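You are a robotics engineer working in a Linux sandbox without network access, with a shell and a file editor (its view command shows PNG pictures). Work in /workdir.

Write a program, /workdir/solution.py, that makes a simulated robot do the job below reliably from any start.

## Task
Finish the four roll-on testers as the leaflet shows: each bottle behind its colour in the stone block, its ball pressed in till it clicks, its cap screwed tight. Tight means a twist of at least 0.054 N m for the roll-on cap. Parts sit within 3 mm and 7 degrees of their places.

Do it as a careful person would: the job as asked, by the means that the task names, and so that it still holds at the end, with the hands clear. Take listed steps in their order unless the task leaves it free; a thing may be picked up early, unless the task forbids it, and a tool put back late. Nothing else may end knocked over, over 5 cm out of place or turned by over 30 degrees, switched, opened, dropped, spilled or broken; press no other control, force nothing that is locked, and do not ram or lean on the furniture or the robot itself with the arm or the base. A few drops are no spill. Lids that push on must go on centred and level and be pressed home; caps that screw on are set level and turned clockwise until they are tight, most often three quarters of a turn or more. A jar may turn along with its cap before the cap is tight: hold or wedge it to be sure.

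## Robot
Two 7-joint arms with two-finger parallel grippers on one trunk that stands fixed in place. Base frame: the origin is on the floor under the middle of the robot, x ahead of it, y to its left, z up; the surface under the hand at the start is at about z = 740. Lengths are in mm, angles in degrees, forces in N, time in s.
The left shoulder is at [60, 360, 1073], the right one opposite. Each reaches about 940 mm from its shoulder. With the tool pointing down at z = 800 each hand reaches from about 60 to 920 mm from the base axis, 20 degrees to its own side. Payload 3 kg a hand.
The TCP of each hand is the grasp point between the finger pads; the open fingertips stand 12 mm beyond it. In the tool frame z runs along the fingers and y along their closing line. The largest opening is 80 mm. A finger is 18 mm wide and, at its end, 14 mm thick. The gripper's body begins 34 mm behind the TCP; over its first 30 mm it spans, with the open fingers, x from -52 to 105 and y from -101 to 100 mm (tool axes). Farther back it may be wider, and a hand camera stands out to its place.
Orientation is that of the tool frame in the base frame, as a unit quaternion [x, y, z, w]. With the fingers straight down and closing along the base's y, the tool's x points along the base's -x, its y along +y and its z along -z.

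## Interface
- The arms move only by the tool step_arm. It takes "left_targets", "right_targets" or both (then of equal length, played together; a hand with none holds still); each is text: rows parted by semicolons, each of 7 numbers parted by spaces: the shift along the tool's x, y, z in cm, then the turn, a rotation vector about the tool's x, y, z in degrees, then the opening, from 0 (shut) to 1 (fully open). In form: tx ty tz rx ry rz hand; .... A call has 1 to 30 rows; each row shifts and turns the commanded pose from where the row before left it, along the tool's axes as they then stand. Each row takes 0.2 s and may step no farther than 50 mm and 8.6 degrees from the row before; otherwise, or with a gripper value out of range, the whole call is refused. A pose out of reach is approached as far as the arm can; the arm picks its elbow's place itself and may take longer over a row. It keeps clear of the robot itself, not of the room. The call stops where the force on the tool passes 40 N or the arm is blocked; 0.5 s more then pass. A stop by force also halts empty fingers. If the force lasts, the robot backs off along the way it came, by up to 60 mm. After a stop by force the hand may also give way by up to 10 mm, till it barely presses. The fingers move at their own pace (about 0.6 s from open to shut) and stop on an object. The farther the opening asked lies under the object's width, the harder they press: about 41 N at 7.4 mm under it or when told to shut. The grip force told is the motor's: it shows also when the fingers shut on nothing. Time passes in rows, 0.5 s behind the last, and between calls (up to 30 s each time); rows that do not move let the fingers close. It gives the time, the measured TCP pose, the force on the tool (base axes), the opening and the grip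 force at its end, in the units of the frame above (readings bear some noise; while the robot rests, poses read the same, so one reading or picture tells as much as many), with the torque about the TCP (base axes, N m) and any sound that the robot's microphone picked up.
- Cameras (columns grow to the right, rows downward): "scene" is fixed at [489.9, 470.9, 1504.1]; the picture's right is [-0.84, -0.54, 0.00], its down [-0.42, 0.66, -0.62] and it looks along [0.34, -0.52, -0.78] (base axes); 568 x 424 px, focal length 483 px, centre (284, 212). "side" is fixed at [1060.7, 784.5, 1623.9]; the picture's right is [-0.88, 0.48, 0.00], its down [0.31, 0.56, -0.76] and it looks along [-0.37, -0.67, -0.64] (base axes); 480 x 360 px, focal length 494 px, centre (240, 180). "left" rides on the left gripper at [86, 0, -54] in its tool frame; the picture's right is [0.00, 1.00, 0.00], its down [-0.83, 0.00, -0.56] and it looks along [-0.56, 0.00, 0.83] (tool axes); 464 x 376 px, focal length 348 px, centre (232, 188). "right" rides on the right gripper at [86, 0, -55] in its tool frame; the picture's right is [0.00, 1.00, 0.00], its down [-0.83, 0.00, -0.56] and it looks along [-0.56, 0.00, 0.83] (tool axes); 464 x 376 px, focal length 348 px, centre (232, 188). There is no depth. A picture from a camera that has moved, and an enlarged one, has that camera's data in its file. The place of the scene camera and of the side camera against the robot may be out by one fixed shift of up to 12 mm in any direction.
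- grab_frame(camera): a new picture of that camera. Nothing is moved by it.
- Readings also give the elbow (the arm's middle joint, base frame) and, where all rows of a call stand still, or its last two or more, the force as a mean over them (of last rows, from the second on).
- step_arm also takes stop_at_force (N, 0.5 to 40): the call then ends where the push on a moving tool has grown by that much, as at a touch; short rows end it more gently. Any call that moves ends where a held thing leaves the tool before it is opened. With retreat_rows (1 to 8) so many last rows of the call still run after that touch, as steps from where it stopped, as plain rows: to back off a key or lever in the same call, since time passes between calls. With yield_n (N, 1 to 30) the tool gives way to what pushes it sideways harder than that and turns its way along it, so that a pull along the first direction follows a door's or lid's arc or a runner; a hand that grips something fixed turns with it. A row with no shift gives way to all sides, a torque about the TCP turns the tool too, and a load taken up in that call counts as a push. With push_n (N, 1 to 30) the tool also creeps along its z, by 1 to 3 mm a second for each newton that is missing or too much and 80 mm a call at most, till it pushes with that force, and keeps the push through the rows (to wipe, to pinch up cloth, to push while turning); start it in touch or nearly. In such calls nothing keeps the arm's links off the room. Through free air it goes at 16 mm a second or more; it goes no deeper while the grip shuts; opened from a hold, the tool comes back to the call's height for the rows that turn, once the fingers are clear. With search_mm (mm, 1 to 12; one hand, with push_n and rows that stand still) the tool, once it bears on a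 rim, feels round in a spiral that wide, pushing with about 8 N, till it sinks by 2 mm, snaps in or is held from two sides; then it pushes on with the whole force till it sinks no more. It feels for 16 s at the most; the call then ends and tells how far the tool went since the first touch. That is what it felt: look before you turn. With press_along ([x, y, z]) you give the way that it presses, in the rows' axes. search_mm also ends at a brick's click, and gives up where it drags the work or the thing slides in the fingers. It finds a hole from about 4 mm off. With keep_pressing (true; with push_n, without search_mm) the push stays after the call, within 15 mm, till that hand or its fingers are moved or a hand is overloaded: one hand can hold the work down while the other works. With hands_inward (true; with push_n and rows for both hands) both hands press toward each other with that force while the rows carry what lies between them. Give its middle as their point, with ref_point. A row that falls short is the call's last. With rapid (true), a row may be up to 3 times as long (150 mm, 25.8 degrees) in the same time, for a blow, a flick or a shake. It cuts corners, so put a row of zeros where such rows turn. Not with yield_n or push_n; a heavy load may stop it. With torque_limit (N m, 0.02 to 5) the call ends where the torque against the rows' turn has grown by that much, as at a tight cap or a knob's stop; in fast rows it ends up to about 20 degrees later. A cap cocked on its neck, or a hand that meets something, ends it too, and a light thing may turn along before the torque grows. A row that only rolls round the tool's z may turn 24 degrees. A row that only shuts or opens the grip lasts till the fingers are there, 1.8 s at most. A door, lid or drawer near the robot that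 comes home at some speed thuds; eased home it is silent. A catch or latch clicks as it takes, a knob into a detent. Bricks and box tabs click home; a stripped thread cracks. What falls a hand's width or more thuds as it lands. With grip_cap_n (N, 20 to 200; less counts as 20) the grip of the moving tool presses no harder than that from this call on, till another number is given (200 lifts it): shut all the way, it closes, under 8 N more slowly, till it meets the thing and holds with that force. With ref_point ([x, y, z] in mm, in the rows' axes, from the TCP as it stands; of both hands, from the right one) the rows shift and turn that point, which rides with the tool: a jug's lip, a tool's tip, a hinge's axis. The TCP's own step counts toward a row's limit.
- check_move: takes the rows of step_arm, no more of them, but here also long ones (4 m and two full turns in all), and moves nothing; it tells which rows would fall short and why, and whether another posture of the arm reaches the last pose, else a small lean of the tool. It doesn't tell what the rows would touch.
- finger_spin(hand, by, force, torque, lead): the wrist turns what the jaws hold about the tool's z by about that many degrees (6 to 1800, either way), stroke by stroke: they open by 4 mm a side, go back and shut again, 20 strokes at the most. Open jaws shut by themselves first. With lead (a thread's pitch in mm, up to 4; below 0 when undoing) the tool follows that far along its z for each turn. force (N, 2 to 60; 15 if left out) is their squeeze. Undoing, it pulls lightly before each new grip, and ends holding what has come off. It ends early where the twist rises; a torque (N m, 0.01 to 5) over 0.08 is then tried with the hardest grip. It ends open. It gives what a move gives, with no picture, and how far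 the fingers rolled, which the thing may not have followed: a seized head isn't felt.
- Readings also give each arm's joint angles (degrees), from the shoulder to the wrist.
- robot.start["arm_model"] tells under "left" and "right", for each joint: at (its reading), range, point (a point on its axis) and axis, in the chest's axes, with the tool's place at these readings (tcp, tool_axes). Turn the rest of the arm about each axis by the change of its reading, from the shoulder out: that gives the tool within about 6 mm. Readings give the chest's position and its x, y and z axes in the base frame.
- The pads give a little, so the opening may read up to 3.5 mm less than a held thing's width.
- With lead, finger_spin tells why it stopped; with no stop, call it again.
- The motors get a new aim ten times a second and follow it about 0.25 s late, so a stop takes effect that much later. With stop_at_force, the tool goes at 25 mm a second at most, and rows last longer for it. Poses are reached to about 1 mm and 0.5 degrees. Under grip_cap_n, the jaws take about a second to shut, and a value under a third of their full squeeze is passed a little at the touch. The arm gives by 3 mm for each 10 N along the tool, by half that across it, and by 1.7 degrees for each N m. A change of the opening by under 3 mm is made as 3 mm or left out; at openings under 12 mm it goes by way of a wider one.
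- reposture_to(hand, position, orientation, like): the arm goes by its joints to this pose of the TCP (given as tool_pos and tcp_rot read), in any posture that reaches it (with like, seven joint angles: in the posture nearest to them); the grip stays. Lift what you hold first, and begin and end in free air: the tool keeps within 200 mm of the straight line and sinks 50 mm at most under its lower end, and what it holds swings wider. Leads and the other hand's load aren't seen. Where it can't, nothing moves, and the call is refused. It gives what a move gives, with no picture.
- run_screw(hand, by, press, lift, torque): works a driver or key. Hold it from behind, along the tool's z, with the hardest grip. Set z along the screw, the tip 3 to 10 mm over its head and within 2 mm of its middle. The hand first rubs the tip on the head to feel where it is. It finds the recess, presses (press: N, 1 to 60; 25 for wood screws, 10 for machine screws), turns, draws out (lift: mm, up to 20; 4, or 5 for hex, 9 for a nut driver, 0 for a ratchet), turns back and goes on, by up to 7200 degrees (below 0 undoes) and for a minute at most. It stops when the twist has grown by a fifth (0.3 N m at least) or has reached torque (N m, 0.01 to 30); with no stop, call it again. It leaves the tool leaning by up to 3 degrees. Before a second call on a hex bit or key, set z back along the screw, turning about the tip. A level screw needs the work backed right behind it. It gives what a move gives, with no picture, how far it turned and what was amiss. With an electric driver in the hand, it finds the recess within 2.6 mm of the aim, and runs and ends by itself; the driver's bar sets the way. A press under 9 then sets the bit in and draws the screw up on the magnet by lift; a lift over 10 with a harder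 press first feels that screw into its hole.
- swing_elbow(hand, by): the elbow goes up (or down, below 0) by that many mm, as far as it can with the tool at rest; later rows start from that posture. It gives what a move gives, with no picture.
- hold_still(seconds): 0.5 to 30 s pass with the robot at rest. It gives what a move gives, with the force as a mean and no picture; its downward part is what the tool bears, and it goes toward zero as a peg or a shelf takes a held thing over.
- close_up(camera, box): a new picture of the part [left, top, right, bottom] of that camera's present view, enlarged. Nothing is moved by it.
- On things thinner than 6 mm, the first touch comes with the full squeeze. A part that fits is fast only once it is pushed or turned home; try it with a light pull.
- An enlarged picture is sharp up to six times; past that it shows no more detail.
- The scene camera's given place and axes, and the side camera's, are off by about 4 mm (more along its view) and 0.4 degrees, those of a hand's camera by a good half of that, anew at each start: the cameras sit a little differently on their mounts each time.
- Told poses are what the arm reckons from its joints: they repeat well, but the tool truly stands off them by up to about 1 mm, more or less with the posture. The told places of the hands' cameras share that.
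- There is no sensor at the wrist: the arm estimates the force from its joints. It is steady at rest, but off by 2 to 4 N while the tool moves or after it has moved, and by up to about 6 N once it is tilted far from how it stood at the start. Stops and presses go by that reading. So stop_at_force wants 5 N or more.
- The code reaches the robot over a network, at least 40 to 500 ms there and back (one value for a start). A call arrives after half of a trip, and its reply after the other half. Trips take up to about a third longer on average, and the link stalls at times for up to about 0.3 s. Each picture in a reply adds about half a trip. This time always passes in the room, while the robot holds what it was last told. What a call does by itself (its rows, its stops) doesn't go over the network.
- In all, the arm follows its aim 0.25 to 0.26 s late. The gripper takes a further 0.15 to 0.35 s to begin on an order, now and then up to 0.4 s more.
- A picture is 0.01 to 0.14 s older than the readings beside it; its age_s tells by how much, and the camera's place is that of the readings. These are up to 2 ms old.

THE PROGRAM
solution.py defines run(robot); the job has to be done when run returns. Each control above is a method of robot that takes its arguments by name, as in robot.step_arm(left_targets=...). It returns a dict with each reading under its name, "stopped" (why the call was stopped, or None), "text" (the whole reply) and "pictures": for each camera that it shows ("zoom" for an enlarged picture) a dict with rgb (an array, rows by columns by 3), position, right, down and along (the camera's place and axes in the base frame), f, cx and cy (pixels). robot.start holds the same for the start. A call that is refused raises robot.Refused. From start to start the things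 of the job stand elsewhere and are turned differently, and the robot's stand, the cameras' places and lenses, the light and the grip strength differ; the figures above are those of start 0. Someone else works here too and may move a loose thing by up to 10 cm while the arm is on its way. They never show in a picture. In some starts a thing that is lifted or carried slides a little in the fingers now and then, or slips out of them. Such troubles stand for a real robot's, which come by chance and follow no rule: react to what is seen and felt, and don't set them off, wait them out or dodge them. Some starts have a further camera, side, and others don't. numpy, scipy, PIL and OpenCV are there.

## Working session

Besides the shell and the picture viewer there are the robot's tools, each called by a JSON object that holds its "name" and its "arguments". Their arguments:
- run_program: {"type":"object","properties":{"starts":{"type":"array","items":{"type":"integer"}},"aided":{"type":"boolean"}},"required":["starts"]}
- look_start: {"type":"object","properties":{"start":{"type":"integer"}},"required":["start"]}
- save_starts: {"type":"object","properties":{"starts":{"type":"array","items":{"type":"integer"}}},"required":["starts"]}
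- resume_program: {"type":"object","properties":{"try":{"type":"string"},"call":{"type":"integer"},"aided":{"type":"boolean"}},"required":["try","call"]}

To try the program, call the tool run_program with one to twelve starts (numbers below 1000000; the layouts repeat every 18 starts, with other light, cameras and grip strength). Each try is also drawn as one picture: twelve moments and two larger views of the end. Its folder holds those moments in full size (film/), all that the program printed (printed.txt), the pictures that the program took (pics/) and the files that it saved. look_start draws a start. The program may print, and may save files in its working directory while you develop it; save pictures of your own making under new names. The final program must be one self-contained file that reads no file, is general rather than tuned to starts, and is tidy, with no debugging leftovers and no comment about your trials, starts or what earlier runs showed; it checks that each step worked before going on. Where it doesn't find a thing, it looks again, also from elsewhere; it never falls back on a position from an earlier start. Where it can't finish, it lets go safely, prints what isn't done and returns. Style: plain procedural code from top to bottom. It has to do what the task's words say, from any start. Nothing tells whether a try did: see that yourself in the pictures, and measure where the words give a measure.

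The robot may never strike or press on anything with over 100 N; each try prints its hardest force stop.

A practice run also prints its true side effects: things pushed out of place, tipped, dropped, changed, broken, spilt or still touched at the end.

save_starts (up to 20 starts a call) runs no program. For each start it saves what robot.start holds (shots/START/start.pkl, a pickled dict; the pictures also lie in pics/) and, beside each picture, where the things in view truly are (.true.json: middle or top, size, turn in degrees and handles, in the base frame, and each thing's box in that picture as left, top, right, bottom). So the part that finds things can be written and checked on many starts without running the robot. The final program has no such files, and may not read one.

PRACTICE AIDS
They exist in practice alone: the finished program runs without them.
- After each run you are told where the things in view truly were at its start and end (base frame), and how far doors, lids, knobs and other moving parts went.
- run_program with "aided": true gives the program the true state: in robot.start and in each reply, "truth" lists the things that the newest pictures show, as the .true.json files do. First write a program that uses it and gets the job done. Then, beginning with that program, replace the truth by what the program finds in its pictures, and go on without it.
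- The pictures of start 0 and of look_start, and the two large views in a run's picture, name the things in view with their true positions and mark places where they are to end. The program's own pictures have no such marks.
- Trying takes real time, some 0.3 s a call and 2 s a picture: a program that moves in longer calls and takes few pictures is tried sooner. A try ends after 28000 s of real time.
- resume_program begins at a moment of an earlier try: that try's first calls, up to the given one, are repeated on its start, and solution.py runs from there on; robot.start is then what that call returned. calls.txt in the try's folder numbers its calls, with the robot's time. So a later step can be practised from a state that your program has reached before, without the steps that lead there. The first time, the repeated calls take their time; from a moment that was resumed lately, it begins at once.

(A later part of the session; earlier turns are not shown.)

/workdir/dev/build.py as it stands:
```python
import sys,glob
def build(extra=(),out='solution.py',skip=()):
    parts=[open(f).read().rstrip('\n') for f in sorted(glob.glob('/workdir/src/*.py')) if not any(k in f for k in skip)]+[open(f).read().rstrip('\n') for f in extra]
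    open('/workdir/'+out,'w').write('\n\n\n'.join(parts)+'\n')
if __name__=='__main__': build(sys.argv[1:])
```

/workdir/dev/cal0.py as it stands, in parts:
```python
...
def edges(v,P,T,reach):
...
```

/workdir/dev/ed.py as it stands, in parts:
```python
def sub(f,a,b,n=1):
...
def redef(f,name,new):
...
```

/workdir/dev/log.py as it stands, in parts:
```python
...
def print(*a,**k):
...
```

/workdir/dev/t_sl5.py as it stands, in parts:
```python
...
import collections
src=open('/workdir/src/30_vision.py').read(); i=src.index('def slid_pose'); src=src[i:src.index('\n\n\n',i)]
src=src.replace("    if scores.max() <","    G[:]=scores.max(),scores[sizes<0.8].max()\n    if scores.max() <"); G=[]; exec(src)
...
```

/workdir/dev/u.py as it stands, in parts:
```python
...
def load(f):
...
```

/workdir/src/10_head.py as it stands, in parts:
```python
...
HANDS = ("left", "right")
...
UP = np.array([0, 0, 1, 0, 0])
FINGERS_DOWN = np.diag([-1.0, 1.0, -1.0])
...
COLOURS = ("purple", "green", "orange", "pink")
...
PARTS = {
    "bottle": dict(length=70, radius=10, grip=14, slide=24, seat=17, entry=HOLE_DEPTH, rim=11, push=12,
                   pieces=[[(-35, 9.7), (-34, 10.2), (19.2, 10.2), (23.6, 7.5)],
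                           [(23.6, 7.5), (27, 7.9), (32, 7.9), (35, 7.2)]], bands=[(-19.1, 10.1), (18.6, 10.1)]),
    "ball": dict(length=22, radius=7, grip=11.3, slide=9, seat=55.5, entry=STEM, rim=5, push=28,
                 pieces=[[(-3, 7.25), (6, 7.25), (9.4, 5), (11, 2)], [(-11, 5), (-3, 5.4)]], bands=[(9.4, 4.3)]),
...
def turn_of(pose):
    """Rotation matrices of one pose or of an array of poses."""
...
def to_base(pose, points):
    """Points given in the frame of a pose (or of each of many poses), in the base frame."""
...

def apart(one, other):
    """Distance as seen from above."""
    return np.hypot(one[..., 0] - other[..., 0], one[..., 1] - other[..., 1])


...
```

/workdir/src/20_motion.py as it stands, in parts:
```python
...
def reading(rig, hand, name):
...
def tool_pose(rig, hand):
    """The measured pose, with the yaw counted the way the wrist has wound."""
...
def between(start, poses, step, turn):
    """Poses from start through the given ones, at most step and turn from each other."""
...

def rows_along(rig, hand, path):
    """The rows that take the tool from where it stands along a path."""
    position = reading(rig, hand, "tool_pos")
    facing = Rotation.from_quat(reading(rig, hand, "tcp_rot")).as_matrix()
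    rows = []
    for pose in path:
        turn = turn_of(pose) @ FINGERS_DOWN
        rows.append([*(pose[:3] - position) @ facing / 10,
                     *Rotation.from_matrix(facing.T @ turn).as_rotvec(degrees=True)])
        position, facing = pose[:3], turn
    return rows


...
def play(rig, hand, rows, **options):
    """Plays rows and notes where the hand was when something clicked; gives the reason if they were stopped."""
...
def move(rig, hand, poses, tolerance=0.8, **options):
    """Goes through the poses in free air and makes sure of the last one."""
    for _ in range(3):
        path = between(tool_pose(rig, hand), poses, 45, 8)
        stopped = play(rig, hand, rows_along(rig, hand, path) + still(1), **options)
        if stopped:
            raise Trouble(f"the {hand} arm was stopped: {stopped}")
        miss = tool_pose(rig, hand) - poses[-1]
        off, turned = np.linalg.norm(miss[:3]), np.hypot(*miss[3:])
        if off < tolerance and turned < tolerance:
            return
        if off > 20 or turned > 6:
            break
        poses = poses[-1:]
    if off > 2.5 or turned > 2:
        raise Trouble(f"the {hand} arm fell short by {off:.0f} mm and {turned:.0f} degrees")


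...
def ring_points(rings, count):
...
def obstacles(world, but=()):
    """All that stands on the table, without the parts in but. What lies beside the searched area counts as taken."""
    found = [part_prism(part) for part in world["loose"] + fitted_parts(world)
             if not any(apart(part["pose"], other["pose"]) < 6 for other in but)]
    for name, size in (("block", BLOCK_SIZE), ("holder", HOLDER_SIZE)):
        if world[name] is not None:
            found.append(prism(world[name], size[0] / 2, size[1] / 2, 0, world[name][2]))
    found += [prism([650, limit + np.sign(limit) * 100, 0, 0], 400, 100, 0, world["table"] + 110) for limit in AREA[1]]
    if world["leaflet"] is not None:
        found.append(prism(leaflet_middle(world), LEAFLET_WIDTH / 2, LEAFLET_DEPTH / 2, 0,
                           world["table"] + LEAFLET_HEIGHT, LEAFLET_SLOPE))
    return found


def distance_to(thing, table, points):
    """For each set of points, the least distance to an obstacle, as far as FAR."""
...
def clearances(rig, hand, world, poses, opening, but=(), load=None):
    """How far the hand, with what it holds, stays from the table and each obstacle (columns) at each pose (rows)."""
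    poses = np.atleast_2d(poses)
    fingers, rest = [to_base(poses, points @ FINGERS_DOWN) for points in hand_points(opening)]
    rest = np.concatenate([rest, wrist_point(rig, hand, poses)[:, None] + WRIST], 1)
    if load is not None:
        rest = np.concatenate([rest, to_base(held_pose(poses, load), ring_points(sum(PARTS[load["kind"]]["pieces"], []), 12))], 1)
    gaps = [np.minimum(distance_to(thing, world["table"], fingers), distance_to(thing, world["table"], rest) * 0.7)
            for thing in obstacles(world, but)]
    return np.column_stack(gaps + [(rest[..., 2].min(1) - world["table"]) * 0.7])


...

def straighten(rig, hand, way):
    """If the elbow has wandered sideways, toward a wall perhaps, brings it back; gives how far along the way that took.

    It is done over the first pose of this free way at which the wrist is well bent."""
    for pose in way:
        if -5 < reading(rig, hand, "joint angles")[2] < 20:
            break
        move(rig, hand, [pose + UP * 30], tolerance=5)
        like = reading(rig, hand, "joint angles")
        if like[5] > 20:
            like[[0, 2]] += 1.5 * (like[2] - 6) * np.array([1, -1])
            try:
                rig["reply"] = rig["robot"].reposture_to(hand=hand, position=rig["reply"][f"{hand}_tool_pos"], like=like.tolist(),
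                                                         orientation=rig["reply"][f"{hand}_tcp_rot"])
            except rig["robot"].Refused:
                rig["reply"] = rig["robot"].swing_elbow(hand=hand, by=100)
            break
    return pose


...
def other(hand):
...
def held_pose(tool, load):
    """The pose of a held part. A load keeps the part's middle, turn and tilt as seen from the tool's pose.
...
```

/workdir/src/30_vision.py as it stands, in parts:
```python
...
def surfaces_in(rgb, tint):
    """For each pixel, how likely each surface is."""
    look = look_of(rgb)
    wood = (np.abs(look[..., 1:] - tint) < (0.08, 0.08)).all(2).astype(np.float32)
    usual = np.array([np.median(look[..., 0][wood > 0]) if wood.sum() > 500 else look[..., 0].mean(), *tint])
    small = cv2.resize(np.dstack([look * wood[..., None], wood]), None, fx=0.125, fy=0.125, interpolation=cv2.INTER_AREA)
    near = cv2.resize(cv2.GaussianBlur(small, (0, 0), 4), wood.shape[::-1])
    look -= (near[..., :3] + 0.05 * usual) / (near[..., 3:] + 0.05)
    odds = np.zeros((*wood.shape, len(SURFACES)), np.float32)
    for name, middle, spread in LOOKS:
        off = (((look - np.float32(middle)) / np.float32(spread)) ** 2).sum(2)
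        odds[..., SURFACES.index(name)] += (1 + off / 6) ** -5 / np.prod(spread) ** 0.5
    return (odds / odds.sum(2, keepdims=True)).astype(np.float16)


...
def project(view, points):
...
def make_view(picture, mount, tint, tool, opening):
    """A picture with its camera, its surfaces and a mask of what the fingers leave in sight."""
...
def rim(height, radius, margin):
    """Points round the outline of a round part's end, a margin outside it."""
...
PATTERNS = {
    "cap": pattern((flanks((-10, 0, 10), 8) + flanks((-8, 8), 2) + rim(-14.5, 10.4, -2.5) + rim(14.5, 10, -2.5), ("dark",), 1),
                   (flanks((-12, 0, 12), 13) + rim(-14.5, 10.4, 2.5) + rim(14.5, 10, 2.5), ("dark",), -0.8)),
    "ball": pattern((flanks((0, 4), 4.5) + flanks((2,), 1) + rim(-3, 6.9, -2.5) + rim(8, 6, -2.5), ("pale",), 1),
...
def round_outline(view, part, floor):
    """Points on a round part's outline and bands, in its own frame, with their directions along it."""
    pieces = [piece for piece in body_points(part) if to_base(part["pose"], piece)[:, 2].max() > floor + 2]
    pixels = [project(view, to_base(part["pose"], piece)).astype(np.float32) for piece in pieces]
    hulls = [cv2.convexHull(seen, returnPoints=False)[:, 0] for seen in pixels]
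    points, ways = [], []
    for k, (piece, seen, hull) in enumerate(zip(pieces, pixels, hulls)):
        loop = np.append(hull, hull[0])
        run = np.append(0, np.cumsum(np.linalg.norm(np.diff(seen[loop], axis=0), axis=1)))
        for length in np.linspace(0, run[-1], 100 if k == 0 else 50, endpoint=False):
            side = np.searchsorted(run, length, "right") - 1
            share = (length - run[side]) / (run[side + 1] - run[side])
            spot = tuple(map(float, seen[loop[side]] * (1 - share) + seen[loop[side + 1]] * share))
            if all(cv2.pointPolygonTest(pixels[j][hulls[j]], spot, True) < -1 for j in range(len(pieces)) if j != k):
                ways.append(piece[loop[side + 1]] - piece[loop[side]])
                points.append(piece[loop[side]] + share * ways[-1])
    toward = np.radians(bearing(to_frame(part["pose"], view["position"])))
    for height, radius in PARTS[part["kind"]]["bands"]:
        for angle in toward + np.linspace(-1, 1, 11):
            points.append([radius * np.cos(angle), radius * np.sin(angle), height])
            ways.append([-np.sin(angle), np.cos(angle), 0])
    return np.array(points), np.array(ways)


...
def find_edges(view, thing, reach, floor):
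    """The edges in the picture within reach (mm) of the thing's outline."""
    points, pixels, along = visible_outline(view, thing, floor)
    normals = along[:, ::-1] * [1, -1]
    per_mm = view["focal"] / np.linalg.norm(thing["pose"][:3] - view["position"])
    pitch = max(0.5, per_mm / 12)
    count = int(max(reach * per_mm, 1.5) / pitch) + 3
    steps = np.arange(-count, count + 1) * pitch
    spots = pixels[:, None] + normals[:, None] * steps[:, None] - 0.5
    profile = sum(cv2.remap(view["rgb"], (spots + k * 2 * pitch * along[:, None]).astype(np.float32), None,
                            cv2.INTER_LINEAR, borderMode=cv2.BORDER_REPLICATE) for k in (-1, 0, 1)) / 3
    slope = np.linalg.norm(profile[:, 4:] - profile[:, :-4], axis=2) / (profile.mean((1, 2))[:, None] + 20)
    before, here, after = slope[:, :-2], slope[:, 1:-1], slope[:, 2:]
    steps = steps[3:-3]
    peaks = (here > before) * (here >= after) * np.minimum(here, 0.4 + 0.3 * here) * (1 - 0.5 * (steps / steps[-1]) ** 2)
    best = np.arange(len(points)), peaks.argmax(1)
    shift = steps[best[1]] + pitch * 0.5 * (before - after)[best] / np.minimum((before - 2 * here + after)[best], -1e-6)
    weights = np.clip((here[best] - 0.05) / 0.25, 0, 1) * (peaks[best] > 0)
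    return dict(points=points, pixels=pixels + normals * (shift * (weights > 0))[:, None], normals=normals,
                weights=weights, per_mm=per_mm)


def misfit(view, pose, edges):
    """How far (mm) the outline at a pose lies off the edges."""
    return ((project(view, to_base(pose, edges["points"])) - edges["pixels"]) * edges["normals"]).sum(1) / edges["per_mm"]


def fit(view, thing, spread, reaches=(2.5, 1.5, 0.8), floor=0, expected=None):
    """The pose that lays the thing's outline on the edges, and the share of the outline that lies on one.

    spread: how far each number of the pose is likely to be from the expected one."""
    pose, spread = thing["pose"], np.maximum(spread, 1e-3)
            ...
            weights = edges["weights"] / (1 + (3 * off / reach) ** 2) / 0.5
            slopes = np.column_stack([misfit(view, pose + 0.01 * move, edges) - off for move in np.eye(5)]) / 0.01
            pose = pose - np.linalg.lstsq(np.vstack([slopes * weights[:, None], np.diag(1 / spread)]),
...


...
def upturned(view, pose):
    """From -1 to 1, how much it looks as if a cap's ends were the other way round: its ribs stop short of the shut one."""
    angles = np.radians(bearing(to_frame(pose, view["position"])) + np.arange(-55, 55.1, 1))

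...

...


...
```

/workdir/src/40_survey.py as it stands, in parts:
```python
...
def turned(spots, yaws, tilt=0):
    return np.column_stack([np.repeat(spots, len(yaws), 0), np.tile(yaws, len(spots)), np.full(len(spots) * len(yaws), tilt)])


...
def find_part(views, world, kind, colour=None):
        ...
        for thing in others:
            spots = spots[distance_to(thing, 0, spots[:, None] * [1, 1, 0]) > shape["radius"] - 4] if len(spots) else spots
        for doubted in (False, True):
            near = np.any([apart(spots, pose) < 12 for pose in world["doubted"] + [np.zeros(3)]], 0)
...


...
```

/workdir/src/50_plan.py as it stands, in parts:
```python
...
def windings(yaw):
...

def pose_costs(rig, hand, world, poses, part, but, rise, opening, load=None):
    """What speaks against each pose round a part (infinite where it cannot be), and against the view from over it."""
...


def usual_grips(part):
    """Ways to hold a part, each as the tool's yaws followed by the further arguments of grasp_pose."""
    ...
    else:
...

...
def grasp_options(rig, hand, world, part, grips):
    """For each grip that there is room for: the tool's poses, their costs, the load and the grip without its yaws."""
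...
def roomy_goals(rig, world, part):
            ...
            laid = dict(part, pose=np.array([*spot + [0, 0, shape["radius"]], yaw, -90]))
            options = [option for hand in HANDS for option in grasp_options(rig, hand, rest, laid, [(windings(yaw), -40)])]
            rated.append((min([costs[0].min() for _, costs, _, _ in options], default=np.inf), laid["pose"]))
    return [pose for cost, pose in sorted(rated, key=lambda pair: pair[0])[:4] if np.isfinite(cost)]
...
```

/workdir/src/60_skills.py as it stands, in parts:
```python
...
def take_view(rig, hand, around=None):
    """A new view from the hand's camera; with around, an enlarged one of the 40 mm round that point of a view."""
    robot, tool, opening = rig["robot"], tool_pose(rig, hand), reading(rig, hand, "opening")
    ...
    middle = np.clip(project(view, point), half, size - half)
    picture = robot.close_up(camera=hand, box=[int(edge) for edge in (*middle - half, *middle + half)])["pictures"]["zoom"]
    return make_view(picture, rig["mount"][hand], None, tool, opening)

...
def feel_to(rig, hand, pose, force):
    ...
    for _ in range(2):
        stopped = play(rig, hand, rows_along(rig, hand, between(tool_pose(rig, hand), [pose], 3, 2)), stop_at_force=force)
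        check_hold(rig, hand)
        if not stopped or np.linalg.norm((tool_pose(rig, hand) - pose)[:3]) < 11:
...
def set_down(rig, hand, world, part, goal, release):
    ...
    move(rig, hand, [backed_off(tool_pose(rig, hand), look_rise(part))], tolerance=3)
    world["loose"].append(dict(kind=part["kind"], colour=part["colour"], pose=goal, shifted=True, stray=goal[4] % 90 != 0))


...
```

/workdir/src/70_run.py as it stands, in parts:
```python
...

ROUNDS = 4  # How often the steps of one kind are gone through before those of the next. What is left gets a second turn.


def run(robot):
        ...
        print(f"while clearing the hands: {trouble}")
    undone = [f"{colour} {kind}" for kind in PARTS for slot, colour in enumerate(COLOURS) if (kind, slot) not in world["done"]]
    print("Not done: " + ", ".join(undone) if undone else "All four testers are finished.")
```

```bash
cd /workdir; python3 dev/build.py; cat > dev/lint.py <<'EOF'
import ast,re,collections,builtins
src=open('/workdir/solution.py').read(); tree=ast.parse(src)
loads=collections.Counter(n.id for n in ast.walk(tree) if isinstance(n,ast.Name) and isinstance(n.ctx,ast.Load))
top=set()
for n in tree.body:
    names=[n.name] if isinstance(n,(ast.FunctionDef,ast.ClassDef)) else [x.id for t in getattr(n,'targets',[]) for x in ast.walk(t) if isinstance(x,ast.Name)] if isinstance(n,ast.Assign) else [a.asname or a.name for a in n.names] if isinstance(n,(ast.Import,ast.ImportFrom)) else []
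    for x in names:
        if x in top: print('twice',x)
        top.add(x)
        if not loads[x] and x!='run': print('unused',x)
for f in ast.walk(tree):
    if isinstance(f,ast.FunctionDef):
        L={n.id for n in ast.walk(f) if isinstance(n,ast.Name) and isinstance(n.ctx,ast.Load)}
        S={n.id for n in ast.walk(f) if isinstance(n,ast.Name) and isinstance(n.ctx,ast.Store)}
        A={a.arg for g in ast.walk(f) if isinstance(g,(ast.FunctionDef,ast.Lambda)) for a in g.args.args+[x for x in (g.args.vararg,g.args.kwarg) if x]}
        F={g.name for g in ast.walk(f) if isinstance(g,ast.FunctionDef)}|{g.name for g in ast.walk(f) if isinstance(g,ast.ExceptHandler)}
        for a in (A|S)-L-{'_'}: print('unused in',f.name,a)
        if f in tree.body:
            for a in L-S-A-F-top-set(dir(builtins)): print('UNDEFINED in',f.name,a)
            for a in (S|A)&top: print('shadows in',f.name,a)
for i,l in enumerate(src.split('\n'),1):
    if len(l)>120: print(i,len(l),l.strip()[:70])
print(len(src.split('\n')),'lines')
EOF
python3 dev/lint.py; grep -n "PATTERNS\|match(\[" solution.py | cut -c1-150
```

```text
shadows in apart other
shadows in rows_along facing
shadows in move turned
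shadows in obstacles other
shadows in round_outline run
shadows in fit move
unused in find_parts spots
shadows in pose_costs inside
301 130 rest = np.concatenate([rest, to_base(held_pose(poses, load), ring_poin
366 130 rig["reply"] = rig["robot"].reposture_to(hand=hand, position=rig["repl
464 121 small = cv2.resize(np.dstack([look * wood[..., None], wood]), None, fx
590 127 "cap": pattern((flanks((-10, 0, 10), 8) + flanks((-8, 8), 2) + rim(-14
729 121 peaks = (here > before) * (here >= after) * np.minimum(here, 0.4 + 0.3
739 122 return ((project(view, to_base(pose, edges["points"])) - edges["pixels
822 123 """From -1 to 1, how much it looks as if a cap's ends were the other w
863 126 return np.column_stack([np.repeat(spots, len(yaws), 0), np.tile(yaws, 
916 123 spots = spots[distance_to(thing, 0, spots[:, None] * [1, 1, 0]) > shap
1170 123 options = [option for hand in HANDS for option in grasp_options(rig, h
1263 123 picture = robot.close_up(camera=hand, box=[int(edge) for edge in (*mid
1398 122 stopped = play(rig, hand, rows_along(rig, hand, between(tool_pose(rig,
1495 123 world["loose"].append(dict(kind=part["kind"], colour=part["colour"], p
1739 121 ROUNDS = 4  # How often the steps of one kind are gone through before 
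1770 127 undone = [f"{colour} {kind}" for kind in PARTS for slot, colour in enu
1772 lines
589:PATTERNS = {
616:    shown, seen = np.zeros((2, len(PATTERNS[name]), len(poses)))
619:        if PATTERNS[name][0][0].shape[1] == 5:
622:        for k, (points, surfaces, _) in enumerate(PATTERNS[name]):
627:    weights = np.array([weight for _, _, weight in PATTERNS[name]])
767:        looks = match([view], name, poses)
790:        scores += 0.5 * np.concatenate([match([view], load["colour"], some) for some in batches(poses)])
803:        rough, score = best_match([view], "block", block + grid((-6, 0, 6), (-6, 0, 6), (-4, 0, 4), (0,), (0,)), 4, 2)
1354:    pose, score = best_match([sight], "block", poses, 3, 2)
1606:    return match([view], "ball on bottle", ball[None])[0] > 0.5
```

```bash
cd /workdir/dev; python3 - <<'EOF'
from ed import *
# shadowed names
sub('10_head.py','''def apart(one, other):
    """Distance as seen from above."""
    return np.hypot(one[..., 0] - other[..., 0], one[..., 1] - other[..., 1])''','''def apart(first, second):
    """Distance as seen from above."""
    return np.hypot(first[..., 0] - second[..., 0], first[..., 1] - second[..., 1])''')
redef('20_motion.py','rows_along','''def rows_along(rig, hand, path):
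    """The rows that take the tool from where it stands along a path."""
    position = reading(rig, hand, "tool_pos")
    axes = Rotation.from_quat(reading(rig, hand, "tcp_rot")).as_matrix()
    rows = []
    for pose in path:
        turn = turn_of(pose) @ FINGERS_DOWN
        rows.append([*(pose[:3] - position) @ axes / 10, *Rotation.from_matrix(axes.T @ turn).as_rotvec(degrees=True)])
        position, axes = pose[:3], turn
    return rows
''')
sub('20_motion.py','off, turned = np.linalg.norm(miss[:3])','off, askew = np.linalg.norm(miss[:3])')
sub('20_motion.py','off < tolerance and turned < tolerance','off < tolerance and askew < tolerance')
sub('20_motion.py','off > 20 or turned > 6','off > 20 or askew > 6')
sub('20_motion.py','off > 2.5 or turned > 2','off > 2.5 or askew > 2')
sub('20_motion.py','{turned:.0f} degrees','{askew:.0f} degrees')
sub('20_motion.py','apart(part["pose"], other["pose"]) < 6 for other in but','apart(part["pose"], each["pose"]) < 6 for each in but')
sub('30_vision.py','run = np.append(0, np.cumsum(','lengths = np.append(0, np.cumsum(')
sub('30_vision.py','np.linspace(0, run[-1], 100','np.linspace(0, lengths[-1], 100')
sub('30_vision.py','np.searchsorted(run, length','np.searchsorted(lengths, length')
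sub('30_vision.py','(length - run[side]) / (run[side + 1] - run[side])','(length - lengths[side]) / (lengths[side + 1] - lengths[side])')
sub('30_vision.py','pose + 0.01 * move, edges) - off for move in np.eye(5)','pose + 0.01 * way, edges) - off for way in np.eye(5)')
s=open('/workdir/src/50_plan.py').read()
a=s.index('def pose_costs'); b=s.index('def usual_grips')
open('/workdir/src/50_plan.py','w').write(s[:a]+s[a:b].replace('inside','within')+s[b:])
# long lines
sub('20_motion.py','''        rest = np.concatenate([rest, to_base(held_pose(poses, load), ring_points(sum(PARTS[load["kind"]]["pieces"], []), 12))], 1)
''','''        outline = ring_points(sum(PARTS[load["kind"]]["pieces"], []), 12)
        rest = np.concatenate([rest, to_base(held_pose(poses, load), outline)], 1)
''')
redef('20_motion.py','straighten','''def straighten(rig, hand, way):
    """If the elbow has wandered sideways, toward a wall perhaps, brings it back.

    That is done over the first pose of this free way at which the wrist is well bent. Gives the pose that it got to."""
    for pose in way:
        if -5 < reading(rig, hand, "joint angles")[2] < 20:
            break
        move(rig, hand, [pose + UP * 30], tolerance=5)
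        like = reading(rig, hand, "joint angles")
        if like[5] > 20:
            like[[0, 2]] += 1.5 * (like[2] - 6) * np.array([1, -1])
            here = dict(position=rig["reply"][f"{hand}_tool_pos"], orientation=rig["reply"][f"{hand}_tcp_rot"])
            try:
                rig["reply"] = rig["robot"].reposture_to(hand=hand, like=like.tolist(), **here)
            except rig["robot"].Refused:
                rig["reply"] = rig["robot"].swing_elbow(hand=hand, by=100)
            break
    return pose
''')
sub('30_vision.py','''    small = cv2.resize(np.dstack([look * wood[..., None], wood]), None, fx=0.125, fy=0.125, interpolation=cv2.INTER_AREA)
''','''    of_wood = np.dstack([look * wood[..., None], wood])
    small = cv2.resize(of_wood, None, fx=0.125, fy=0.125, interpolation=cv2.INTER_AREA)
''')
sub('30_vision.py','''rim(-14.5, 10.4, -2.5) + rim(14.5, 10, -2.5), ("dark",), 1),''','''rim(-14.5, 10.4, -2.5) + rim(14.5, 10, -2.5),
                    ("dark",), 1),''')
sub('30_vision.py','''    peaks = (here > before) * (here >= after) * np.minimum(here, 0.4 + 0.3 * here) * (1 - 0.5 * (steps / steps[-1]) ** 2)
''','''    nearness = 1 - 0.5 * (steps / steps[-1]) ** 2
    peaks = (here > before) * (here >= after) * np.minimum(here, 0.4 + 0.3 * here) * nearness
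''')
sub('30_vision.py','''    return ((project(view, to_base(pose, edges["points"])) - edges["pixels"]) * edges["normals"]).sum(1) / edges["per_mm"]
''','''    off = project(view, to_base(pose, edges["points"])) - edges["pixels"]
    return (off * edges["normals"]).sum(1) / edges["per_mm"]
''')
sub('30_vision.py','''    """From -1 to 1, how much it looks as if a cap's ends were the other way round: its ribs stop short of the shut one."""''','''    """From -1 to 1, how much a cap looks as if it were the other way round: its ribs stop short of the shut end."""''')
sub('40_survey.py','''    return np.column_stack([np.repeat(spots, len(yaws), 0), np.tile(yaws, len(spots)), np.full(len(spots) * len(yaws), tilt)])
''','''    """Poses at each spot with each yaw."""
    return np.column_stack([np.repeat(spots, len(yaws), 0), np.tile(yaws, len(spots)),
                            np.full(len(spots) * len(yaws), tilt)])
''')
sub('40_survey.py','''            spots = spots[distance_to(thing, 0, spots[:, None] * [1, 1, 0]) > shape["radius"] - 4] if len(spots) else spots
''','''            if len(spots):
                spots = spots[distance_to(thing, 0, spots[:, None] * [1, 1, 0]) > shape["radius"] - 4]
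''')
sub('50_plan.py','''            options = [option for hand in HANDS for option in grasp_options(rig, hand, rest, laid, [(windings(yaw), -40)])]
''','''            grips = [(windings(yaw), -40)]
            options = [option for hand in HANDS for option in grasp_options(rig, hand, rest, laid, grips)]
''')
sub('60_skills.py','''    picture = robot.close_up(camera=hand, box=[int(edge) for edge in (*middle - half, *middle + half)])["pictures"]["zoom"]
    return make_view(picture, rig["mount"][hand], None, tool, opening)''','''    box = [int(edge) for edge in (*middle - half, *middle + half)]
    return make_view(robot.close_up(camera=hand, box=box)["pictures"]["zoom"], rig["mount"][hand], None, tool, opening)''')
sub('60_skills.py','''"""A new view from the hand's camera; with around, an enlarged one of the 40 mm round that point of a view."""''','''"""A new view from the hand's camera. With around, a view and a point, it is enlarged round that point."""''')
sub('60_skills.py','''        stopped = play(rig, hand, rows_along(rig, hand, between(tool_pose(rig, hand), [pose], 3, 2)), stop_at_force=force)
''','''        path = between(tool_pose(rig, hand), [pose], 3, 2)
        stopped = play(rig, hand, rows_along(rig, hand, path), stop_at_force=force)
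''')
sub('60_skills.py','''    world["loose"].append(dict(kind=part["kind"], colour=part["colour"], pose=goal, shifted=True, stray=goal[4] % 90 != 0))
''','''    topples = goal[4] % 90 != 0
    world["loose"].append(dict(kind=part["kind"], colour=part["colour"], pose=goal, shifted=True, stray=topples))
''')
sub('70_run.py','''ROUNDS = 4  # How often the steps of one kind are gone through before those of the next. What is left gets a second turn.
''','''# How often the steps of one kind are gone through before those of the next. What is left gets a second turn.
ROUNDS = 4
''')
sub('70_run.py','''    undone = [f"{colour} {kind}" for kind in PARTS for slot, colour in enumerate(COLOURS) if (kind, slot) not in world["done"]]
''','''    undone = [f"{colour} {kind}" for kind in PARTS for slot, colour in enumerate(COLOURS)
              if (kind, slot) not in world["done"]]
''')
EOF
cd ..; python3 dev/build.py; python3 dev/lint.py; cd dev; python3 t_plan2.py 17 3 2>&1 | tail -12
```

```text
unused in find_parts spots
1784 lines
start 17 block [ 606.  -25. -100.] leaflet True
    r c3 g30/8 r45/8  ARC r 210/8
    r c4 g15/8 r45/8  ARC l 75/8
    l c9 g-82/10 r-180/10 > l c48 g0/-45 r45/45 || l c9 g-82/10 r0/10 > l c48 g0/-45 r45/45  ARC l 75/8
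    r c41 g-53/-40 r120/50 || l c45 g-53/25 r-135/-65  ARC l 75/8
start 3 block [572.   5.   4.] leaflet True
    r c8 g135/8 r30/8  ARC l 225/8
    r c7 g135/8 r150/8  ARC l 75/8
    r c5 g0/8 r-30/8  ARC l 75/8
    r c7 g70/10 r180/10 > r c43 g0/-50 r135/40 || r c59 g70/-45 r120/45  ARC l 90/8
```

```bash
cd /workdir; ls runs | sed 's/_start.*//' | uniq -c | tr '\n' ' '; echo; grep -l -i 'torque\|finger_spin' dev/*.py; grep -il 'twist\|N m' runs/*/printed.txt | head -20
```

```text
      1 002       1 003       1 004       1 005       1 006       1 007       1 008       1 009       1 010       3 011       3 013       1 014       1 015       1 016       2 017       1 018       1 019       6 020       1 021       1 022       1 023       1 024       1 025       1 026       1 027       1 028       1 029       1 030       4 031       1 032       1 033       1 034       5 035       1 036       8 037       6 038       6 039       6 040       6 041       1 042       1 043 
dev/base.py
dev/e3.py
dev/e4.py
dev/e5.py
dev/x3.py
runs/009_start3/printed.txt
```

```bash
cd /workdir; cat dev/x3.py; for r in 005 006 007 008 009 010; do echo == $r; cut -c1-220 runs/${r}_start*/printed.txt | tail -28; done
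```

```text
np.set_printoptions(precision=3,suppress=True,linewidth=200)
def run(robot):
    rig=make_rig(robot); h='right'; rig['opening'][h]=35.
    axis=np.array([502.6,11.4,835.3])
    def at(yaw,dx=5.5):
        return np.array([*(axis+dx*np.array([np.cos(np.radians(yaw)),np.sin(np.radians(yaw)),0])),yaw,0])
    move(rig,h,[at(45)+UP*50])
    for p,lim in [(3,0.03),(3,0.054),(20,0.03),(20,0.054),(20,0.07),(20,0.09),(20,0.12),(12,0.054),(28,0.09),(28,0.12),(28,0.16)]:
        grasp=at(45)
        move(rig,h,[grasp+UP*6],tolerance=2.5)
        feel_to(rig,h,grasp,8); rig['opening'][h]=0; play(rig,h,still(3))
        play(rig,h,still(6),push_n=p,press_along=downward(rig,h),keep_pressing=True); start=tool_pose(rig,h); T0=reading(rig,h,'torque')
        rows=rows_along(rig,h,[at(45-3*k)+start-grasp for k in range(1,11)])
        st=play(rig,h,rows,push_n=p,press_along=downward(rig,h),torque_limit=lim)
        print(p,lim,'turned %.1f'%(start[3]-tool_pose(rig,h)[3]),'T',T0,reading(rig,h,'torque'),'F',reading(rig,h,'ft_force'),(st or '')[:150])
        play(rig,h,still(5),push_n=1.5,press_along=downward(rig,h)); 
        set_opening(rig,h,35)
    print('-'*2400)
== 005
spin t 187.1 p [549.9, 10.2, 839.9] yaw -0.0 F [0.9, 1.1, -1.4] T [-0.27, 0.16, -0.2] g 33.3 0.0  {'fingers rolled': 120.0, 'strokes': 3}
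      [('mint roll', [550.0, 11.0, 785.0], -38.0, 0), ('roller ba', [550.0, 11.0, 823.0], -40.0, 0), ('roll-on c', [550.0, 11.0, 829.0], -101.0, 0)]
spin t 203.7 p [549.0, 10.6, 839.8] yaw -0.2 F [1.0, 0.3, -0.1] T [-0.18, 0.11, -0.34] g 32.2 0.2  {'fingers rolled': 120.0, 'strokes': 3}
      [('mint roll', [550.0, 11.0, 785.0], -128.0, 0), ('roller ba', [550.0, 11.0, 823.0], -129.0, 0), ('roll-on c', [550.0, 11.0, 829.0], 138.0, 0)]
spin t 220.6 p [549.7, 10.4, 839.7] yaw -0.2 F [-0.9, -0.1, -0.7] T [-0.1, -0.1, -0.15] g 32.5 0.1  {'fingers rolled': 120.0, 'strokes': 3}
      [('mint roll', [550.0, 10.0, 785.0], 137.0, 0), ('roller ba', [550.0, 10.0, 823.0], 136.0, 0), ('roll-on c', [550.0, 10.0, 829.0], 19.0, 0)]
spin t 236.8 p [550.3, 11.2, 839.5] yaw -0.5 F [0.2, 2.4, -2.0] T [-0.27, -0.08, -0.2] g 33.1 0.1  {'fingers rolled': 120.0, 'strokes': 3}
      [('mint roll', [550.0, 10.0, 785.0], 39.0, 0), ('roller ba', [550.0, 10.0, 823.0], 37.0, 0), ('roll-on c', [550.0, 10.0, 829.0], -102.0, 0)]
spin t 253.4 p [549.8, 11.2, 839.4] yaw -0.5 F [-0.4, 1.3, -0.2] T [-0.04, -0.12, -0.28] g 32.2 0.1  {'fingers rolled': 120.0, 'strokes': 3}
      [('mint roll', [549.0, 11.0, 785.0], -71.0, 0), ('roller ba', [549.0, 11.0, 823.0], -72.0, 0), ('roll-on c', [549.0, 11.0, 829.0], 138.0, 0)]
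spin t 269.6 p [549.9, 10.2, 838.9] yaw -0.8 F [0.9, 1.7, -1.2] T [-0.18, 0.13, -0.24] g 32.5 0.1  {'fingers rolled': 120.0, 'strokes': 3}
      [('mint roll', [550.0, 11.0, 785.0], -177.0, 0), ('roller ba', [550.0, 11.0, 823.0], -178.0, 0), ('roll-on c', [550.0, 11.0, 829.0], 18.0, 0)]
1]
left_elbow: [105.9, 355.0, 1396.2]
right_tool_pos: [549.9, 10.2, 838.9]
right_tcp_rot: [0.007, 1.0, -0.012, 0.004]
right_ft_force: [0.9, 1.7, -1.2]
right_mean force: [0.92, 1.65, -1.16]
right_torque: [-0.18, 0.13, -0.24]
right_opening: 32.5
right_grasp_force: 0.1
right_joint angles: [37.5, 30.3, -0.2, 112.7, -2.1, 37.4, 39.8]
right_elbow: [243.0, -219.9, 1304.1]
chest position: [0.1, -0.1, 1073.0]
chest axes: [[1.0, 0.0, 0.0], [0.0, 1.0, 0.0], [0.0, 0.0, 1.0]]
fingers rolled: 120.0
strokes: 3
 ->[550.  11. 880.] t 271.2 p [549.7, 11.0, 880.2] yaw -0.8 F [-0.3, 0.9, -1.6] T [-0.17, 0.01, -0.18] g 32.5 0.2  
== 006
 ->[550.1  10.5 840.3] t 143.4 p [549.9, 11.0, 840.0] yaw 169.9 F [-0.1, 0.2, 0.3] T [-0.05, -0.02, -0.18] g 31.9 0.0  
 ->[550.1  10.5 840.3] t 144.8 p [550.1, 10.9, 840.1] yaw 169.8 F [0.2, -0.1, 0.3] T [-0.03, 0.01, -0.17] g 20.3 40.1  
bottle -91 cap -101 rel 10 z 830 tilt 0 0
146.5 [552.2, 11.5, 839.2] [-2.1, -1.8, 20.0] [-0.52, 0.14, -0.23] None None bottle -92 cap -130 rel 38 z 829 tilt 1 1
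148.2 [551.7, 11.5, 838.9] [-3.5, -3.1, 18.6] [-0.24, 0.37, -0.13] None None bottle -92 cap -160 rel 68 z 829 tilt 1 1
149.9 [551.5, 12.3, 838.4] [-2.8, -2.6, 20.7] [-0.22, 0.25, -0.09] None None bottle -92 cap 169 rel 99 z 829 tilt 2 2
151.6 [552.0, 12.7, 838.2] [-1.5, -1.9, 17.4] [-0.26, 0.15, -0.25] None None bottle -92 cap 138 rel 130 z 829 tilt 2 2
153.3 [552.7, 12.3, 838.0] [-2.0, -1.0, 19.3] [-0.49, 0.03, -0.17] None None bottle -93 cap 109 rel 158 z 829 tilt 3 3
155.0 [553.0, 11.7, 837.7] [-1.4, -1.1, 19.6] [-0.52, 0.06, -0.12] None None bottle -94 cap 78 rel 188 z 828 tilt 3 3
156.7 [552.1, 11.0, 837.4] [-1.2, -1.5, 18.0] [-0.54, 0.06, -0.1] None None bottle -95 cap 48 rel 217 z 828 tilt 2 2
158.4 [551.7, 11.6, 836.8] [-1.9, -2.8, 19.7] [-0.29, 0.37, -0.05] None None bottle -95 cap 18 rel 247 z 828 tilt 2 2
160.1 [551.3, 12.4, 836.5] [-2.1, -1.0, 18.6] [-0.1, 0.29, -0.25] None None bottle -95 cap -13 rel 278 z 827 tilt 1 1
1.0, 18.6]
right_still pressing with: 20
right_torque: [-0.1, 0.29, -0.25]
right_opening: 20.3
right_grasp_force: 40.0
right_joint angles: [65.5, 35.2, -29.3, 111.5, 26.6, 39.6, 120.1]
right_elbow: [197.0, -158.1, 1290.1]
right joints allow a turn about the tool's z of: [10.0, -360.0]
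chest position: [-0.3, -0.3, 1073.0]
chest axes: [[1.0, 0.0, 0.0004], [0.0, 1.0, 0.0002], [-0.0004, -0.0002, 1.0]]
== 007
189.8 [552.8, 10.7, 835.1] [-2.1, -3.9, 21.3] [-0.55, 0.16, -0.12]   bottle -100 cap 138 rel 122 z 826 tilt 3 3
191.0 [552.1, 11.7, 835.0] [-1.2, -4.5, 19.1] [-0.31, 0.23, -0.22]   bottle -101 cap 123 rel 136 z 826 tilt 2 2
192.3 [552.0, 11.6, 834.9] [-3.9, -3.5, 20.0] [-0.39, 0.35, -0.09]   bottle -101 cap 108 rel 151 z 826 tilt 2 2
193.6 [551.1, 12.3, 834.5] [-3.1, -3.2, 18.9] [-0.32, 0.25, -0.1]   bottle -102 cap 93 rel 165 z 825 tilt 1 1
194.9 [551.2, 12.5, 834.3] [-1.3, -1.1, 21.1] [-0.09, 0.38, -0.06]   bottle -102 cap 78 rel 180 z 825 tilt 1 1
 t 196.4 p [550.4, 11.4, 824.9] yaw -99.7 F [0.5, 1.4, 0.1] T [-0.32, -0.03, -0.14] g 31.9 0.1  
 ->[550.  11. 838.] t 199.8 p [550.5, 10.8, 837.6] yaw -0.1 F [0.8, 0.2, -1.3] T [-0.15, 0.06, -0.14] g 31.9 0.1  
 ->[550.  11. 838.] t 204.9 p [550.9, 11.2, 837.6] yaw 170.2 F [0.8, 0.3, 0.4] T [-0.22, 0.0, -0.09] g 31.9 0.0  
 ->[550.  11. 838.] t 206.4 p [550.9, 11.1, 837.6] yaw 170.2 F [0.7, 0.1, 0.5] T [-0.21, 0.02, -0.2] g 20.0 39.8  
bottle -102 cap 78 rel 180 z 825 tilt 0 0
207.4 [551.1, 11.0, 837.5] [0.3, 0.3, 0.6] [-0.12, 0.0, -0.19] stopped in row 2 (right hand): the torque grew by the amount asked; the commanded pose is   bottle -99 cap 76 rel 185 z 825 tilt 0 0
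209.2 [552.0, 11.9, 837.2] [-1.5, -0.2, 0.7] [-0.24, -0.03, -0.24] stopped in row 3 (right hand): the torque grew by the amount asked; the commanded pose is   bottle -101 cap 61 rel 198 z 825 tilt 1 1
210.3 [552.2, 11.9, 837.2] [-1.0, 0.6, 1.4] [-0.18, -0.08, -0.1] stopped in row 2 (right hand): the torque grew by the amount asked; the commanded pose is   bottle -97 cap 58 rel 205 z 825 tilt 1 1
211.6 [553.1, 11.7, 836.9] [-6.4, -3.8, 19.7] [-0.43, 0.36, -0.21]   bottle -97 cap 44 rel 219 z 825 tilt 2 2
212.6 [552.9, 11.4, 837.1] [-0.3, 0.5, 2.1] [-0.23, 0.11, -0.16] stopped in row 2 (right hand): the torque grew by the amount asked; the commanded pose is   bottle -94 cap 42 rel 224 z 825 tilt 2 2
214.3 [552.8, 11.8, 837.0] [-0.3, 0.6, 1.4] [-0.39, -0.02, -0.18] stopped in row 3 (right hand): the torque grew by the amount asked; the commanded pose is   bottle -95 cap 27 rel 238 z 825 tilt 2 2
215.3 [553.1, 11.8, 837.0] [-1.3, 0.5, 1.3] [-0.06, -0.06, -0.2] stopped in row 2 (right hand): the torque grew by the amount asked; the commanded pose is   bottle -92 cap 25 rel 243 z 825 tilt 2 2
217.0 [553.3, 12.0, 836.9] [-0.2, 1.8, 1.6] [-0.29, 0.12, -0.16] stopped in row 3 (right hand): the torque grew by the amount asked; the commanded pose is   bottle -92 cap 9 rel 259 z 825 tilt 3 3
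218.3 [553.4, 12.4, 836.8] [-1.3, 0.4, 1.7] [-0.21, -0.1, -0.16] stopped in row 3 (right hand): the torque grew by the amount asked; the commanded pose is   bottle -90 cap 2 rel 268 z 825 tilt 3 3
219.6 [553.6, 13.3, 836.5] [-4.2, -1.5, 18.5] [-0.31, 0.31, -0.22]   bottle -90 cap -13 rel 283 z 825 tilt 4 4
220.5 [553.6, 13.0, 836.7] [-0.9, -0.1, 2.6] [-0.25, 0.03, -0.27] stopped in row 2 (right hand): the torque grew by the amount asked; the commanded pose is   bottle -86 cap -14 rel 288 z 825 tilt 4 4
221.8 [554.2, 14.0, 836.6] [0.3, 0.4, 2.5] [-0.15, 0.08, -0.15] stopped in row 3 (right hand): the torque grew by the amount asked; the commanded pose is   bottle -86 cap -24 rel 298 z 825 tilt 5 5
223.1 [555.7, 15.8, 836.1] [-2.1, -0.9, 17.7] [-0.2, -0.03, -0.16]   bottle -88 cap -39 rel 311 z 825 tilt 7 7
224.4 [556.3, 15.5, 835.9] [-2.7, -1.0, 18.8] [-0.18, 0.05, -0.2]   bottle -88 cap -54 rel 326 z 824 tilt 7 7
225.7 [556.4, 15.2, 836.1] [-2.4, -2.4, 5.3] [-0.27, 0.07, -0.08] stopped in row 3 (right hand): the torque grew by the amount asked; the commanded pose is   bottle -88 cap -63 rel 335 z 825 tilt 7 7
227.0 [557.6, 14.8, 835.7] [-4.5, -5.6, 19.5] [-0.37, -0.08, -0.21]   bottle -89 cap -78 rel 349 z 824 tilt 8 8
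228.1 [557.1, 14.2, 836.0] [-0.7, 0.5, 0.8] [-0.31, 0.04, -0.26] stopped in row 3 (right hand): the torque grew by the amount asked; the commanded pose is   bottle -88 cap -81 rel 353 z 824 tilt 7 7
229.1 [557.2, 14.1, 836.0] [-0.2, 1.9, -0.2] [-0.28, -0.1, -0.2] stopped in row 2 (right hand): the torque grew by the amount asked; the commanded pose is   bottle -88 cap -82 rel 354 z 824 tilt 7 7
== 008
10 231.6 [550.0, 10.8, 829.6] [-1.9, 0.3, 9.2] [-0.24, 0.23, -0.17]   bottle 126 cap 123 rel 3 z 824 tilt 1 1
10 233.4 [549.8, 11.1, 829.6] [-2.4, -0.4, 10.2] [-0.24, 0.13, -0.24]   bottle 81 cap 78 rel 3 z 824 tilt 0 1
10 235.3 [550.1, 10.8, 829.6] [-2.9, 1.3, 9.9] [-0.38, 0.14, -0.2]   bottle 37 cap 34 rel 3 z 824 tilt 0 1
10 237.2 [550.3, 11.0, 829.6] [-2.5, -0.1, 11.7] [-0.24, 0.25, -0.11]   bottle -8 cap -11 rel 3 z 824 tilt 0 0
10 239.1 [549.8, 10.9, 829.6] [-0.7, 0.2, 8.6] [-0.41, 0.09, -0.09]   bottle -53 cap -56 rel 3 z 824 tilt 0 0
10 241.0 [550.0, 10.8, 829.6] [-1.4, 1.1, 9.4] [-0.43, 0.12, -0.16]   bottle -98 cap -101 rel 3 z 824 tilt 0 0
 t 243.0 p [550.0, 10.8, 829.7] yaw -99.7 F [0.4, 2.5, -1.5] T [-0.34, 0.04, -0.08] g 31.6 0.0  
 ->[550.  11. 836.] t 246.3 p [549.6, 10.1, 830.6] yaw -0.3 F [0.4, 0.8, -0.6] T [-0.19, 0.08, -0.22] g 31.6 0.1  
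 ->[550.  11. 836.] t 251.4 p [549.9, 10.6, 830.9] yaw 169.7 F [0.8, 0.9, -1.4] T [-0.11, 0.05, -0.07] g 31.6 0.0  
 ->[550.  11. 836.] t 252.9 p [549.9, 10.5, 830.9] yaw 169.6 F [1.5, 1.0, -1.0] T [-0.17, 0.15, -0.13] g 20.3 39.6  
bottle -98 cap -101 rel 3 z 824 tilt 0 0
20 254.9 [550.7, 11.5, 830.8] [-2.1, -1.5, 19.9] [-0.14, 0.21, -0.08]   bottle -136 cap -146 rel 10 z 824 tilt 0 0
20 256.8 [551.1, 11.5, 830.7] [-4.3, -1.5, 21.0] [-0.27, 0.27, -0.24]   bottle 180 cap 170 rel 10 z 824 tilt 1 1
20 258.7 [551.2, 11.3, 830.4] [-1.3, -0.2, 18.6] [-0.21, 0.16, -0.22]   bottle 135 cap 125 rel 10 z 824 tilt 1 1
20 260.7 [551.3, 11.0, 830.3] [-0.3, 0.1, 20.5] [-0.46, 0.13, -0.07]   bottle 90 cap 80 rel 10 z 824 tilt 1 1
20 262.6 [550.9, 10.8, 830.2] [-1.4, -0.4, 19.5] [-0.58, 0.37, -0.22]   bottle 45 cap 35 rel 10 z 824 tilt 1 1
20 264.5 [550.6, 11.2, 830.2] [-3.2, -2.0, 19.9] [-0.12, 0.21, -0.19]   bottle 0 cap -10 rel 10 z 824 tilt 1 1
 t 266.5 p [550.6, 11.0, 830.4] yaw -100.2 F [0.3, -0.9, -0.1] T [0.02, -0.03, -0.19] g 32.5 0.0  
 ->[550.  11. 836.] t 269.7 p [549.5, 10.4, 825.0] yaw 0.3 F [1.0, -0.2, -1.2] T [-0.16, 0.11, -0.27] g 32.5 0.0  
 ->[550.  11. 836.] t 274.8 p [550.1, 9.9, 824.6] yaw 170.1 F [0.9, 2.0, -0.2] T [-0.21, 0.15, -0.16] g 32.5 0.1  
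 ->[550.  11. 836.] t 276.3 p [550.0, 10.0, 824.6] yaw 169.9 F [0.9, 2.0, -0.3] T [-0.24, 0.16, -0.14] g 19.7 40.2  
bottle 0 cap -10 rel 10 z 824 tilt 1 1
30 278.2 [550.6, 12.2, 823.8] [-5.7, -6.0, 31.4] [-0.19, 0.41, -0.06]   bottle -44 cap -54 rel 10 z 824 tilt 1 1
30 280.1 [550.6, 12.0, 823.8] [-6.0, -3.0, 30.1] [-0.54, 0.49, -0.2]   bottle -89 cap -99 rel 10 z 824 tilt 1 1
30 282.0 [551.5, 12.4, 823.7] [-3.6, -2.6, 29.7] [-0.2, 0.1, 0.04]   bottle -134 cap -144 rel 10 z 824 tilt 2 2
30 283.8 [551.9, 11.6, 823.4] [-4.8, -2.9, 28.4] [-0.37, -0.09, -0.07]   bottle -179 cap 171 rel 10 z 824 tilt 2 2
30 285.7 [552.1, 10.4, 823.4] [-3.0, -4.3, 28.1] [-0.57, 0.28, -0.17]   bottle 136 cap 126 rel 10 z 824 tilt 2 2
30 287.6 [550.8, 11.4, 823.3] [-4.7, -2.5, 29.6] [-0.46, 0.14, -0.05]   bottle 91 cap 81 rel 10 z 824 tilt 1 1
== 009
 ->[550.9  11.1 880. ] t 208.1 p [550.7, 10.3, 879.6] yaw 170.2 F [-0.3, 2.0, -2.2] T [-0.3, 0.09, -0.27] g 20.0 40.2  
 ->[ 550.   11. 1020.] t 213.2 p [549.5, 11.2, 1019.8] yaw 0.1 F [1.2, 1.1, -1.8] T [-0.21, 0.09, -0.24] g 20.0 40.0  
 ->[550. 200. 960.] t 216.2 p [550.1, 200.1, 959.8] yaw 90.2 F [-0.1, 0.8, 0.1] T [-0.29, 0.09, 0.11] g 33.1 0.1  
 ->[550. 120. 950.] t 219.3 p [550.4, 119.8, 949.9] yaw 89.9 F [-0.7, -1.7, -2.3] T [-0.23, -0.08, -0.02] g 33.1 0.0  
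 ->[550.  11. 955.] t 222.1 p [549.9, 13.0, 953.0] yaw 90.0 F [-0.2, 2.3, -10.6] T [-1.35, -0.33, -0.22] g 48.1 0.0  
 ->[550.  11. 955.] t 224.1 p [549.8, 12.6, 953.1] yaw 90.1 F [1.4, 3.0, -4.7] T [-1.23, -0.12, -0.45] g 18.6 40.3  
bottle 88 cap -92 rel 180 z 972 1013 tilt 1 1
spin 0.03 t 266.2 p [549.8, 10.0, 1029.5] yaw 20.0 F [0.8, 0.7, 0.1] T [-0.18, 0.09, -0.24] g 52.8 0.2 the twist at the wrist rose to the torque asked for {'fingers rolled': 95.0, 'strokes': 4}
bottle 86 cap 165 rel 281 z 974 1014 tilt 0 0
spin 0.03 t 281.9 p [550.0, 10.5, 1029.2] yaw -46.3 F [1.8, 1.2, -1.2] T [-0.01, 0.25, -0.21] g 31.9 0.1 the twist at the wrist rose to the torque asked for {'fingers rolled': 47.0, 'strokes': 2}
bottle 86 cap 98 rel 348 z 974 1013 tilt 0 0
spin 0.04 t 300.4 p [549.8, 10.6, 1029.4] yaw -5.3 F [0.9, 0.3, -0.1] T [-0.16, 0.09, -0.17] g 31.3 0.0 the twist at the wrist rose to the torque asked for {'fingers rolled': 2.0, 'strokes': 2}
bottle 86 cap 93 rel 353 z 974 1013 tilt 0 0
spin 0.054 t 312.6 p [549.8, 10.7, 1029.4] yaw -7.0 F [1.1, -0.3, -0.8] T [-0.11, 0.19, -0.11] g 32.2 0.1 the twist at the wrist rose to the torque asked for {'fingers rolled': 2.0, 'strokes': 2}
bottle 86 cap 90 rel 356 z 974 1013 tilt 0 0
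spin 0.07 t 324.8 p [549.9, 10.8, 1029.4] yaw -10.7 F [0.4, 1.0, -0.6] T [-0.18, 0.06, -0.19] g 32.2 0.1 the twist at the wrist rose to the torque asked for {'fingers rolled': 2.0, 'strokes': 2}
bottle 86 cap 85 rel 1 z 974 1013 tilt 0 0
spin 0.1 t 337.0 p [549.7, 10.9, 1029.2] yaw -21.9 F [0.7, 1.5, 0.3] T [-0.22, 0.23, -0.19] g 32.2 0.1 the twist at the wrist rose to the torque asked for {'fingers rolled': 2.0, 'strokes': 2}
bottle 86 cap 77 rel 9 z 974 1013 tilt 0 0
spin 0.15 t 349.2 p [550.0, 10.7, 1029.2] yaw -32.5 F [0.0, 0.7, -0.9] T [-0.1, 0.03, -0.17] g 31.9 0.1 the twist at the wrist rose to the torque asked for {'fingers rolled': 2.0, 'strokes': 2}
bottle 85 cap 77 rel 8 z 974 1013 tilt 0 0
spin 0.2 t 361.7 p [549.7, 10.9, 1029.2] yaw -42.9 F [-0.3, 1.4, -1.6] T [-0.17, 0.1, -0.11] g 32.2 0.1 the twist at the wrist rose to the torque asked for {'fingers rolled': 8.0, 'strokes': 2}
bottle 85 cap 77 rel 8 z 974 1013 tilt 0 0
== 010
 ->[ 480. -260. 1000.] t 1.4 p [479.2, -260.2, 999.6] yaw 0.1 F [-0.6, 1.3, 0.6] T [-0.1, -0.15, 0.01] g 80.0 0.0  
 ->[ 560.   60. 1000.] t 2.9 p [560.0, 59.2, 999.4] yaw 0.2 F [-0.3, 0.9, 0.5] T [-0.2, -0.07, 0.26] g 23.8 0.1  
 ->[ 560. -300. 1060.] t 6.0 p [560.5, -299.6, 1060.8] yaw 90.2 F [-0.7, -0.1, -1.4] T [-0.12, -0.21, -0.1] g 80.0 0.0  
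 ->[ 560. -200. 1080.] t 8.4 p [560.3, -199.4, 1080.0] yaw 90.1 F [-2.5, 1.4, 0.3] T [-0.04, -0.31, -0.31] g 80.0 0.0  
 ->[ 560.   60. 1000.] t 12.0 p [560.4, 59.6, 1000.1] yaw 90.2 F [-0.1, 0.3, 0.8] T [-0.06, 0.05, 0.05] g 23.8 0.1  
 ->[ 560.   60. 1000.] t 15.8 p [560.0, 59.4, 1000.1] yaw -0.3 F [-0.4, 0.1, 0.9] T [-0.12, 0.11, 0.07] g 23.8 0.2  
 ->[ 560.   60. 1060.] t 16.9 p [560.0, 59.7, 1060.1] yaw -0.1 F [-0.4, 0.2, -0.1] T [-0.09, -0.14, 0.09] g 23.8 0.1  
 ->[ 560.   60. 1000.] t 19.1 p [560.2, 59.5, 1000.1] yaw -0.1 F [0.2, -0.9, 0.3] T [0.03, 0.08, 0.11] g 79.8 0.1  
 ->[ 560. -300. 1060.] t 21.5 p [559.9, -299.9, 1060.0] yaw 89.8 F [0.0, 1.2, -0.2] T [-0.17, -0.17, -0.18] g 80.0 0.0  
 ->[ 480. -260. 1000.] t 24.6 p [480.4, -260.4, 999.9] yaw -0.1 F [-0.1, 0.8, 1.1] T [-0.07, 0.0, 0.06] g 80.0 0.0  
 ->[ 560.   60. 1000.] t 26.9 p [560.3, 59.5, 1000.2] yaw -0.1 F [-1.7, 0.1, 0.4] T [-0.07, -0.14, 0.15] g 0.0 32.7  
```

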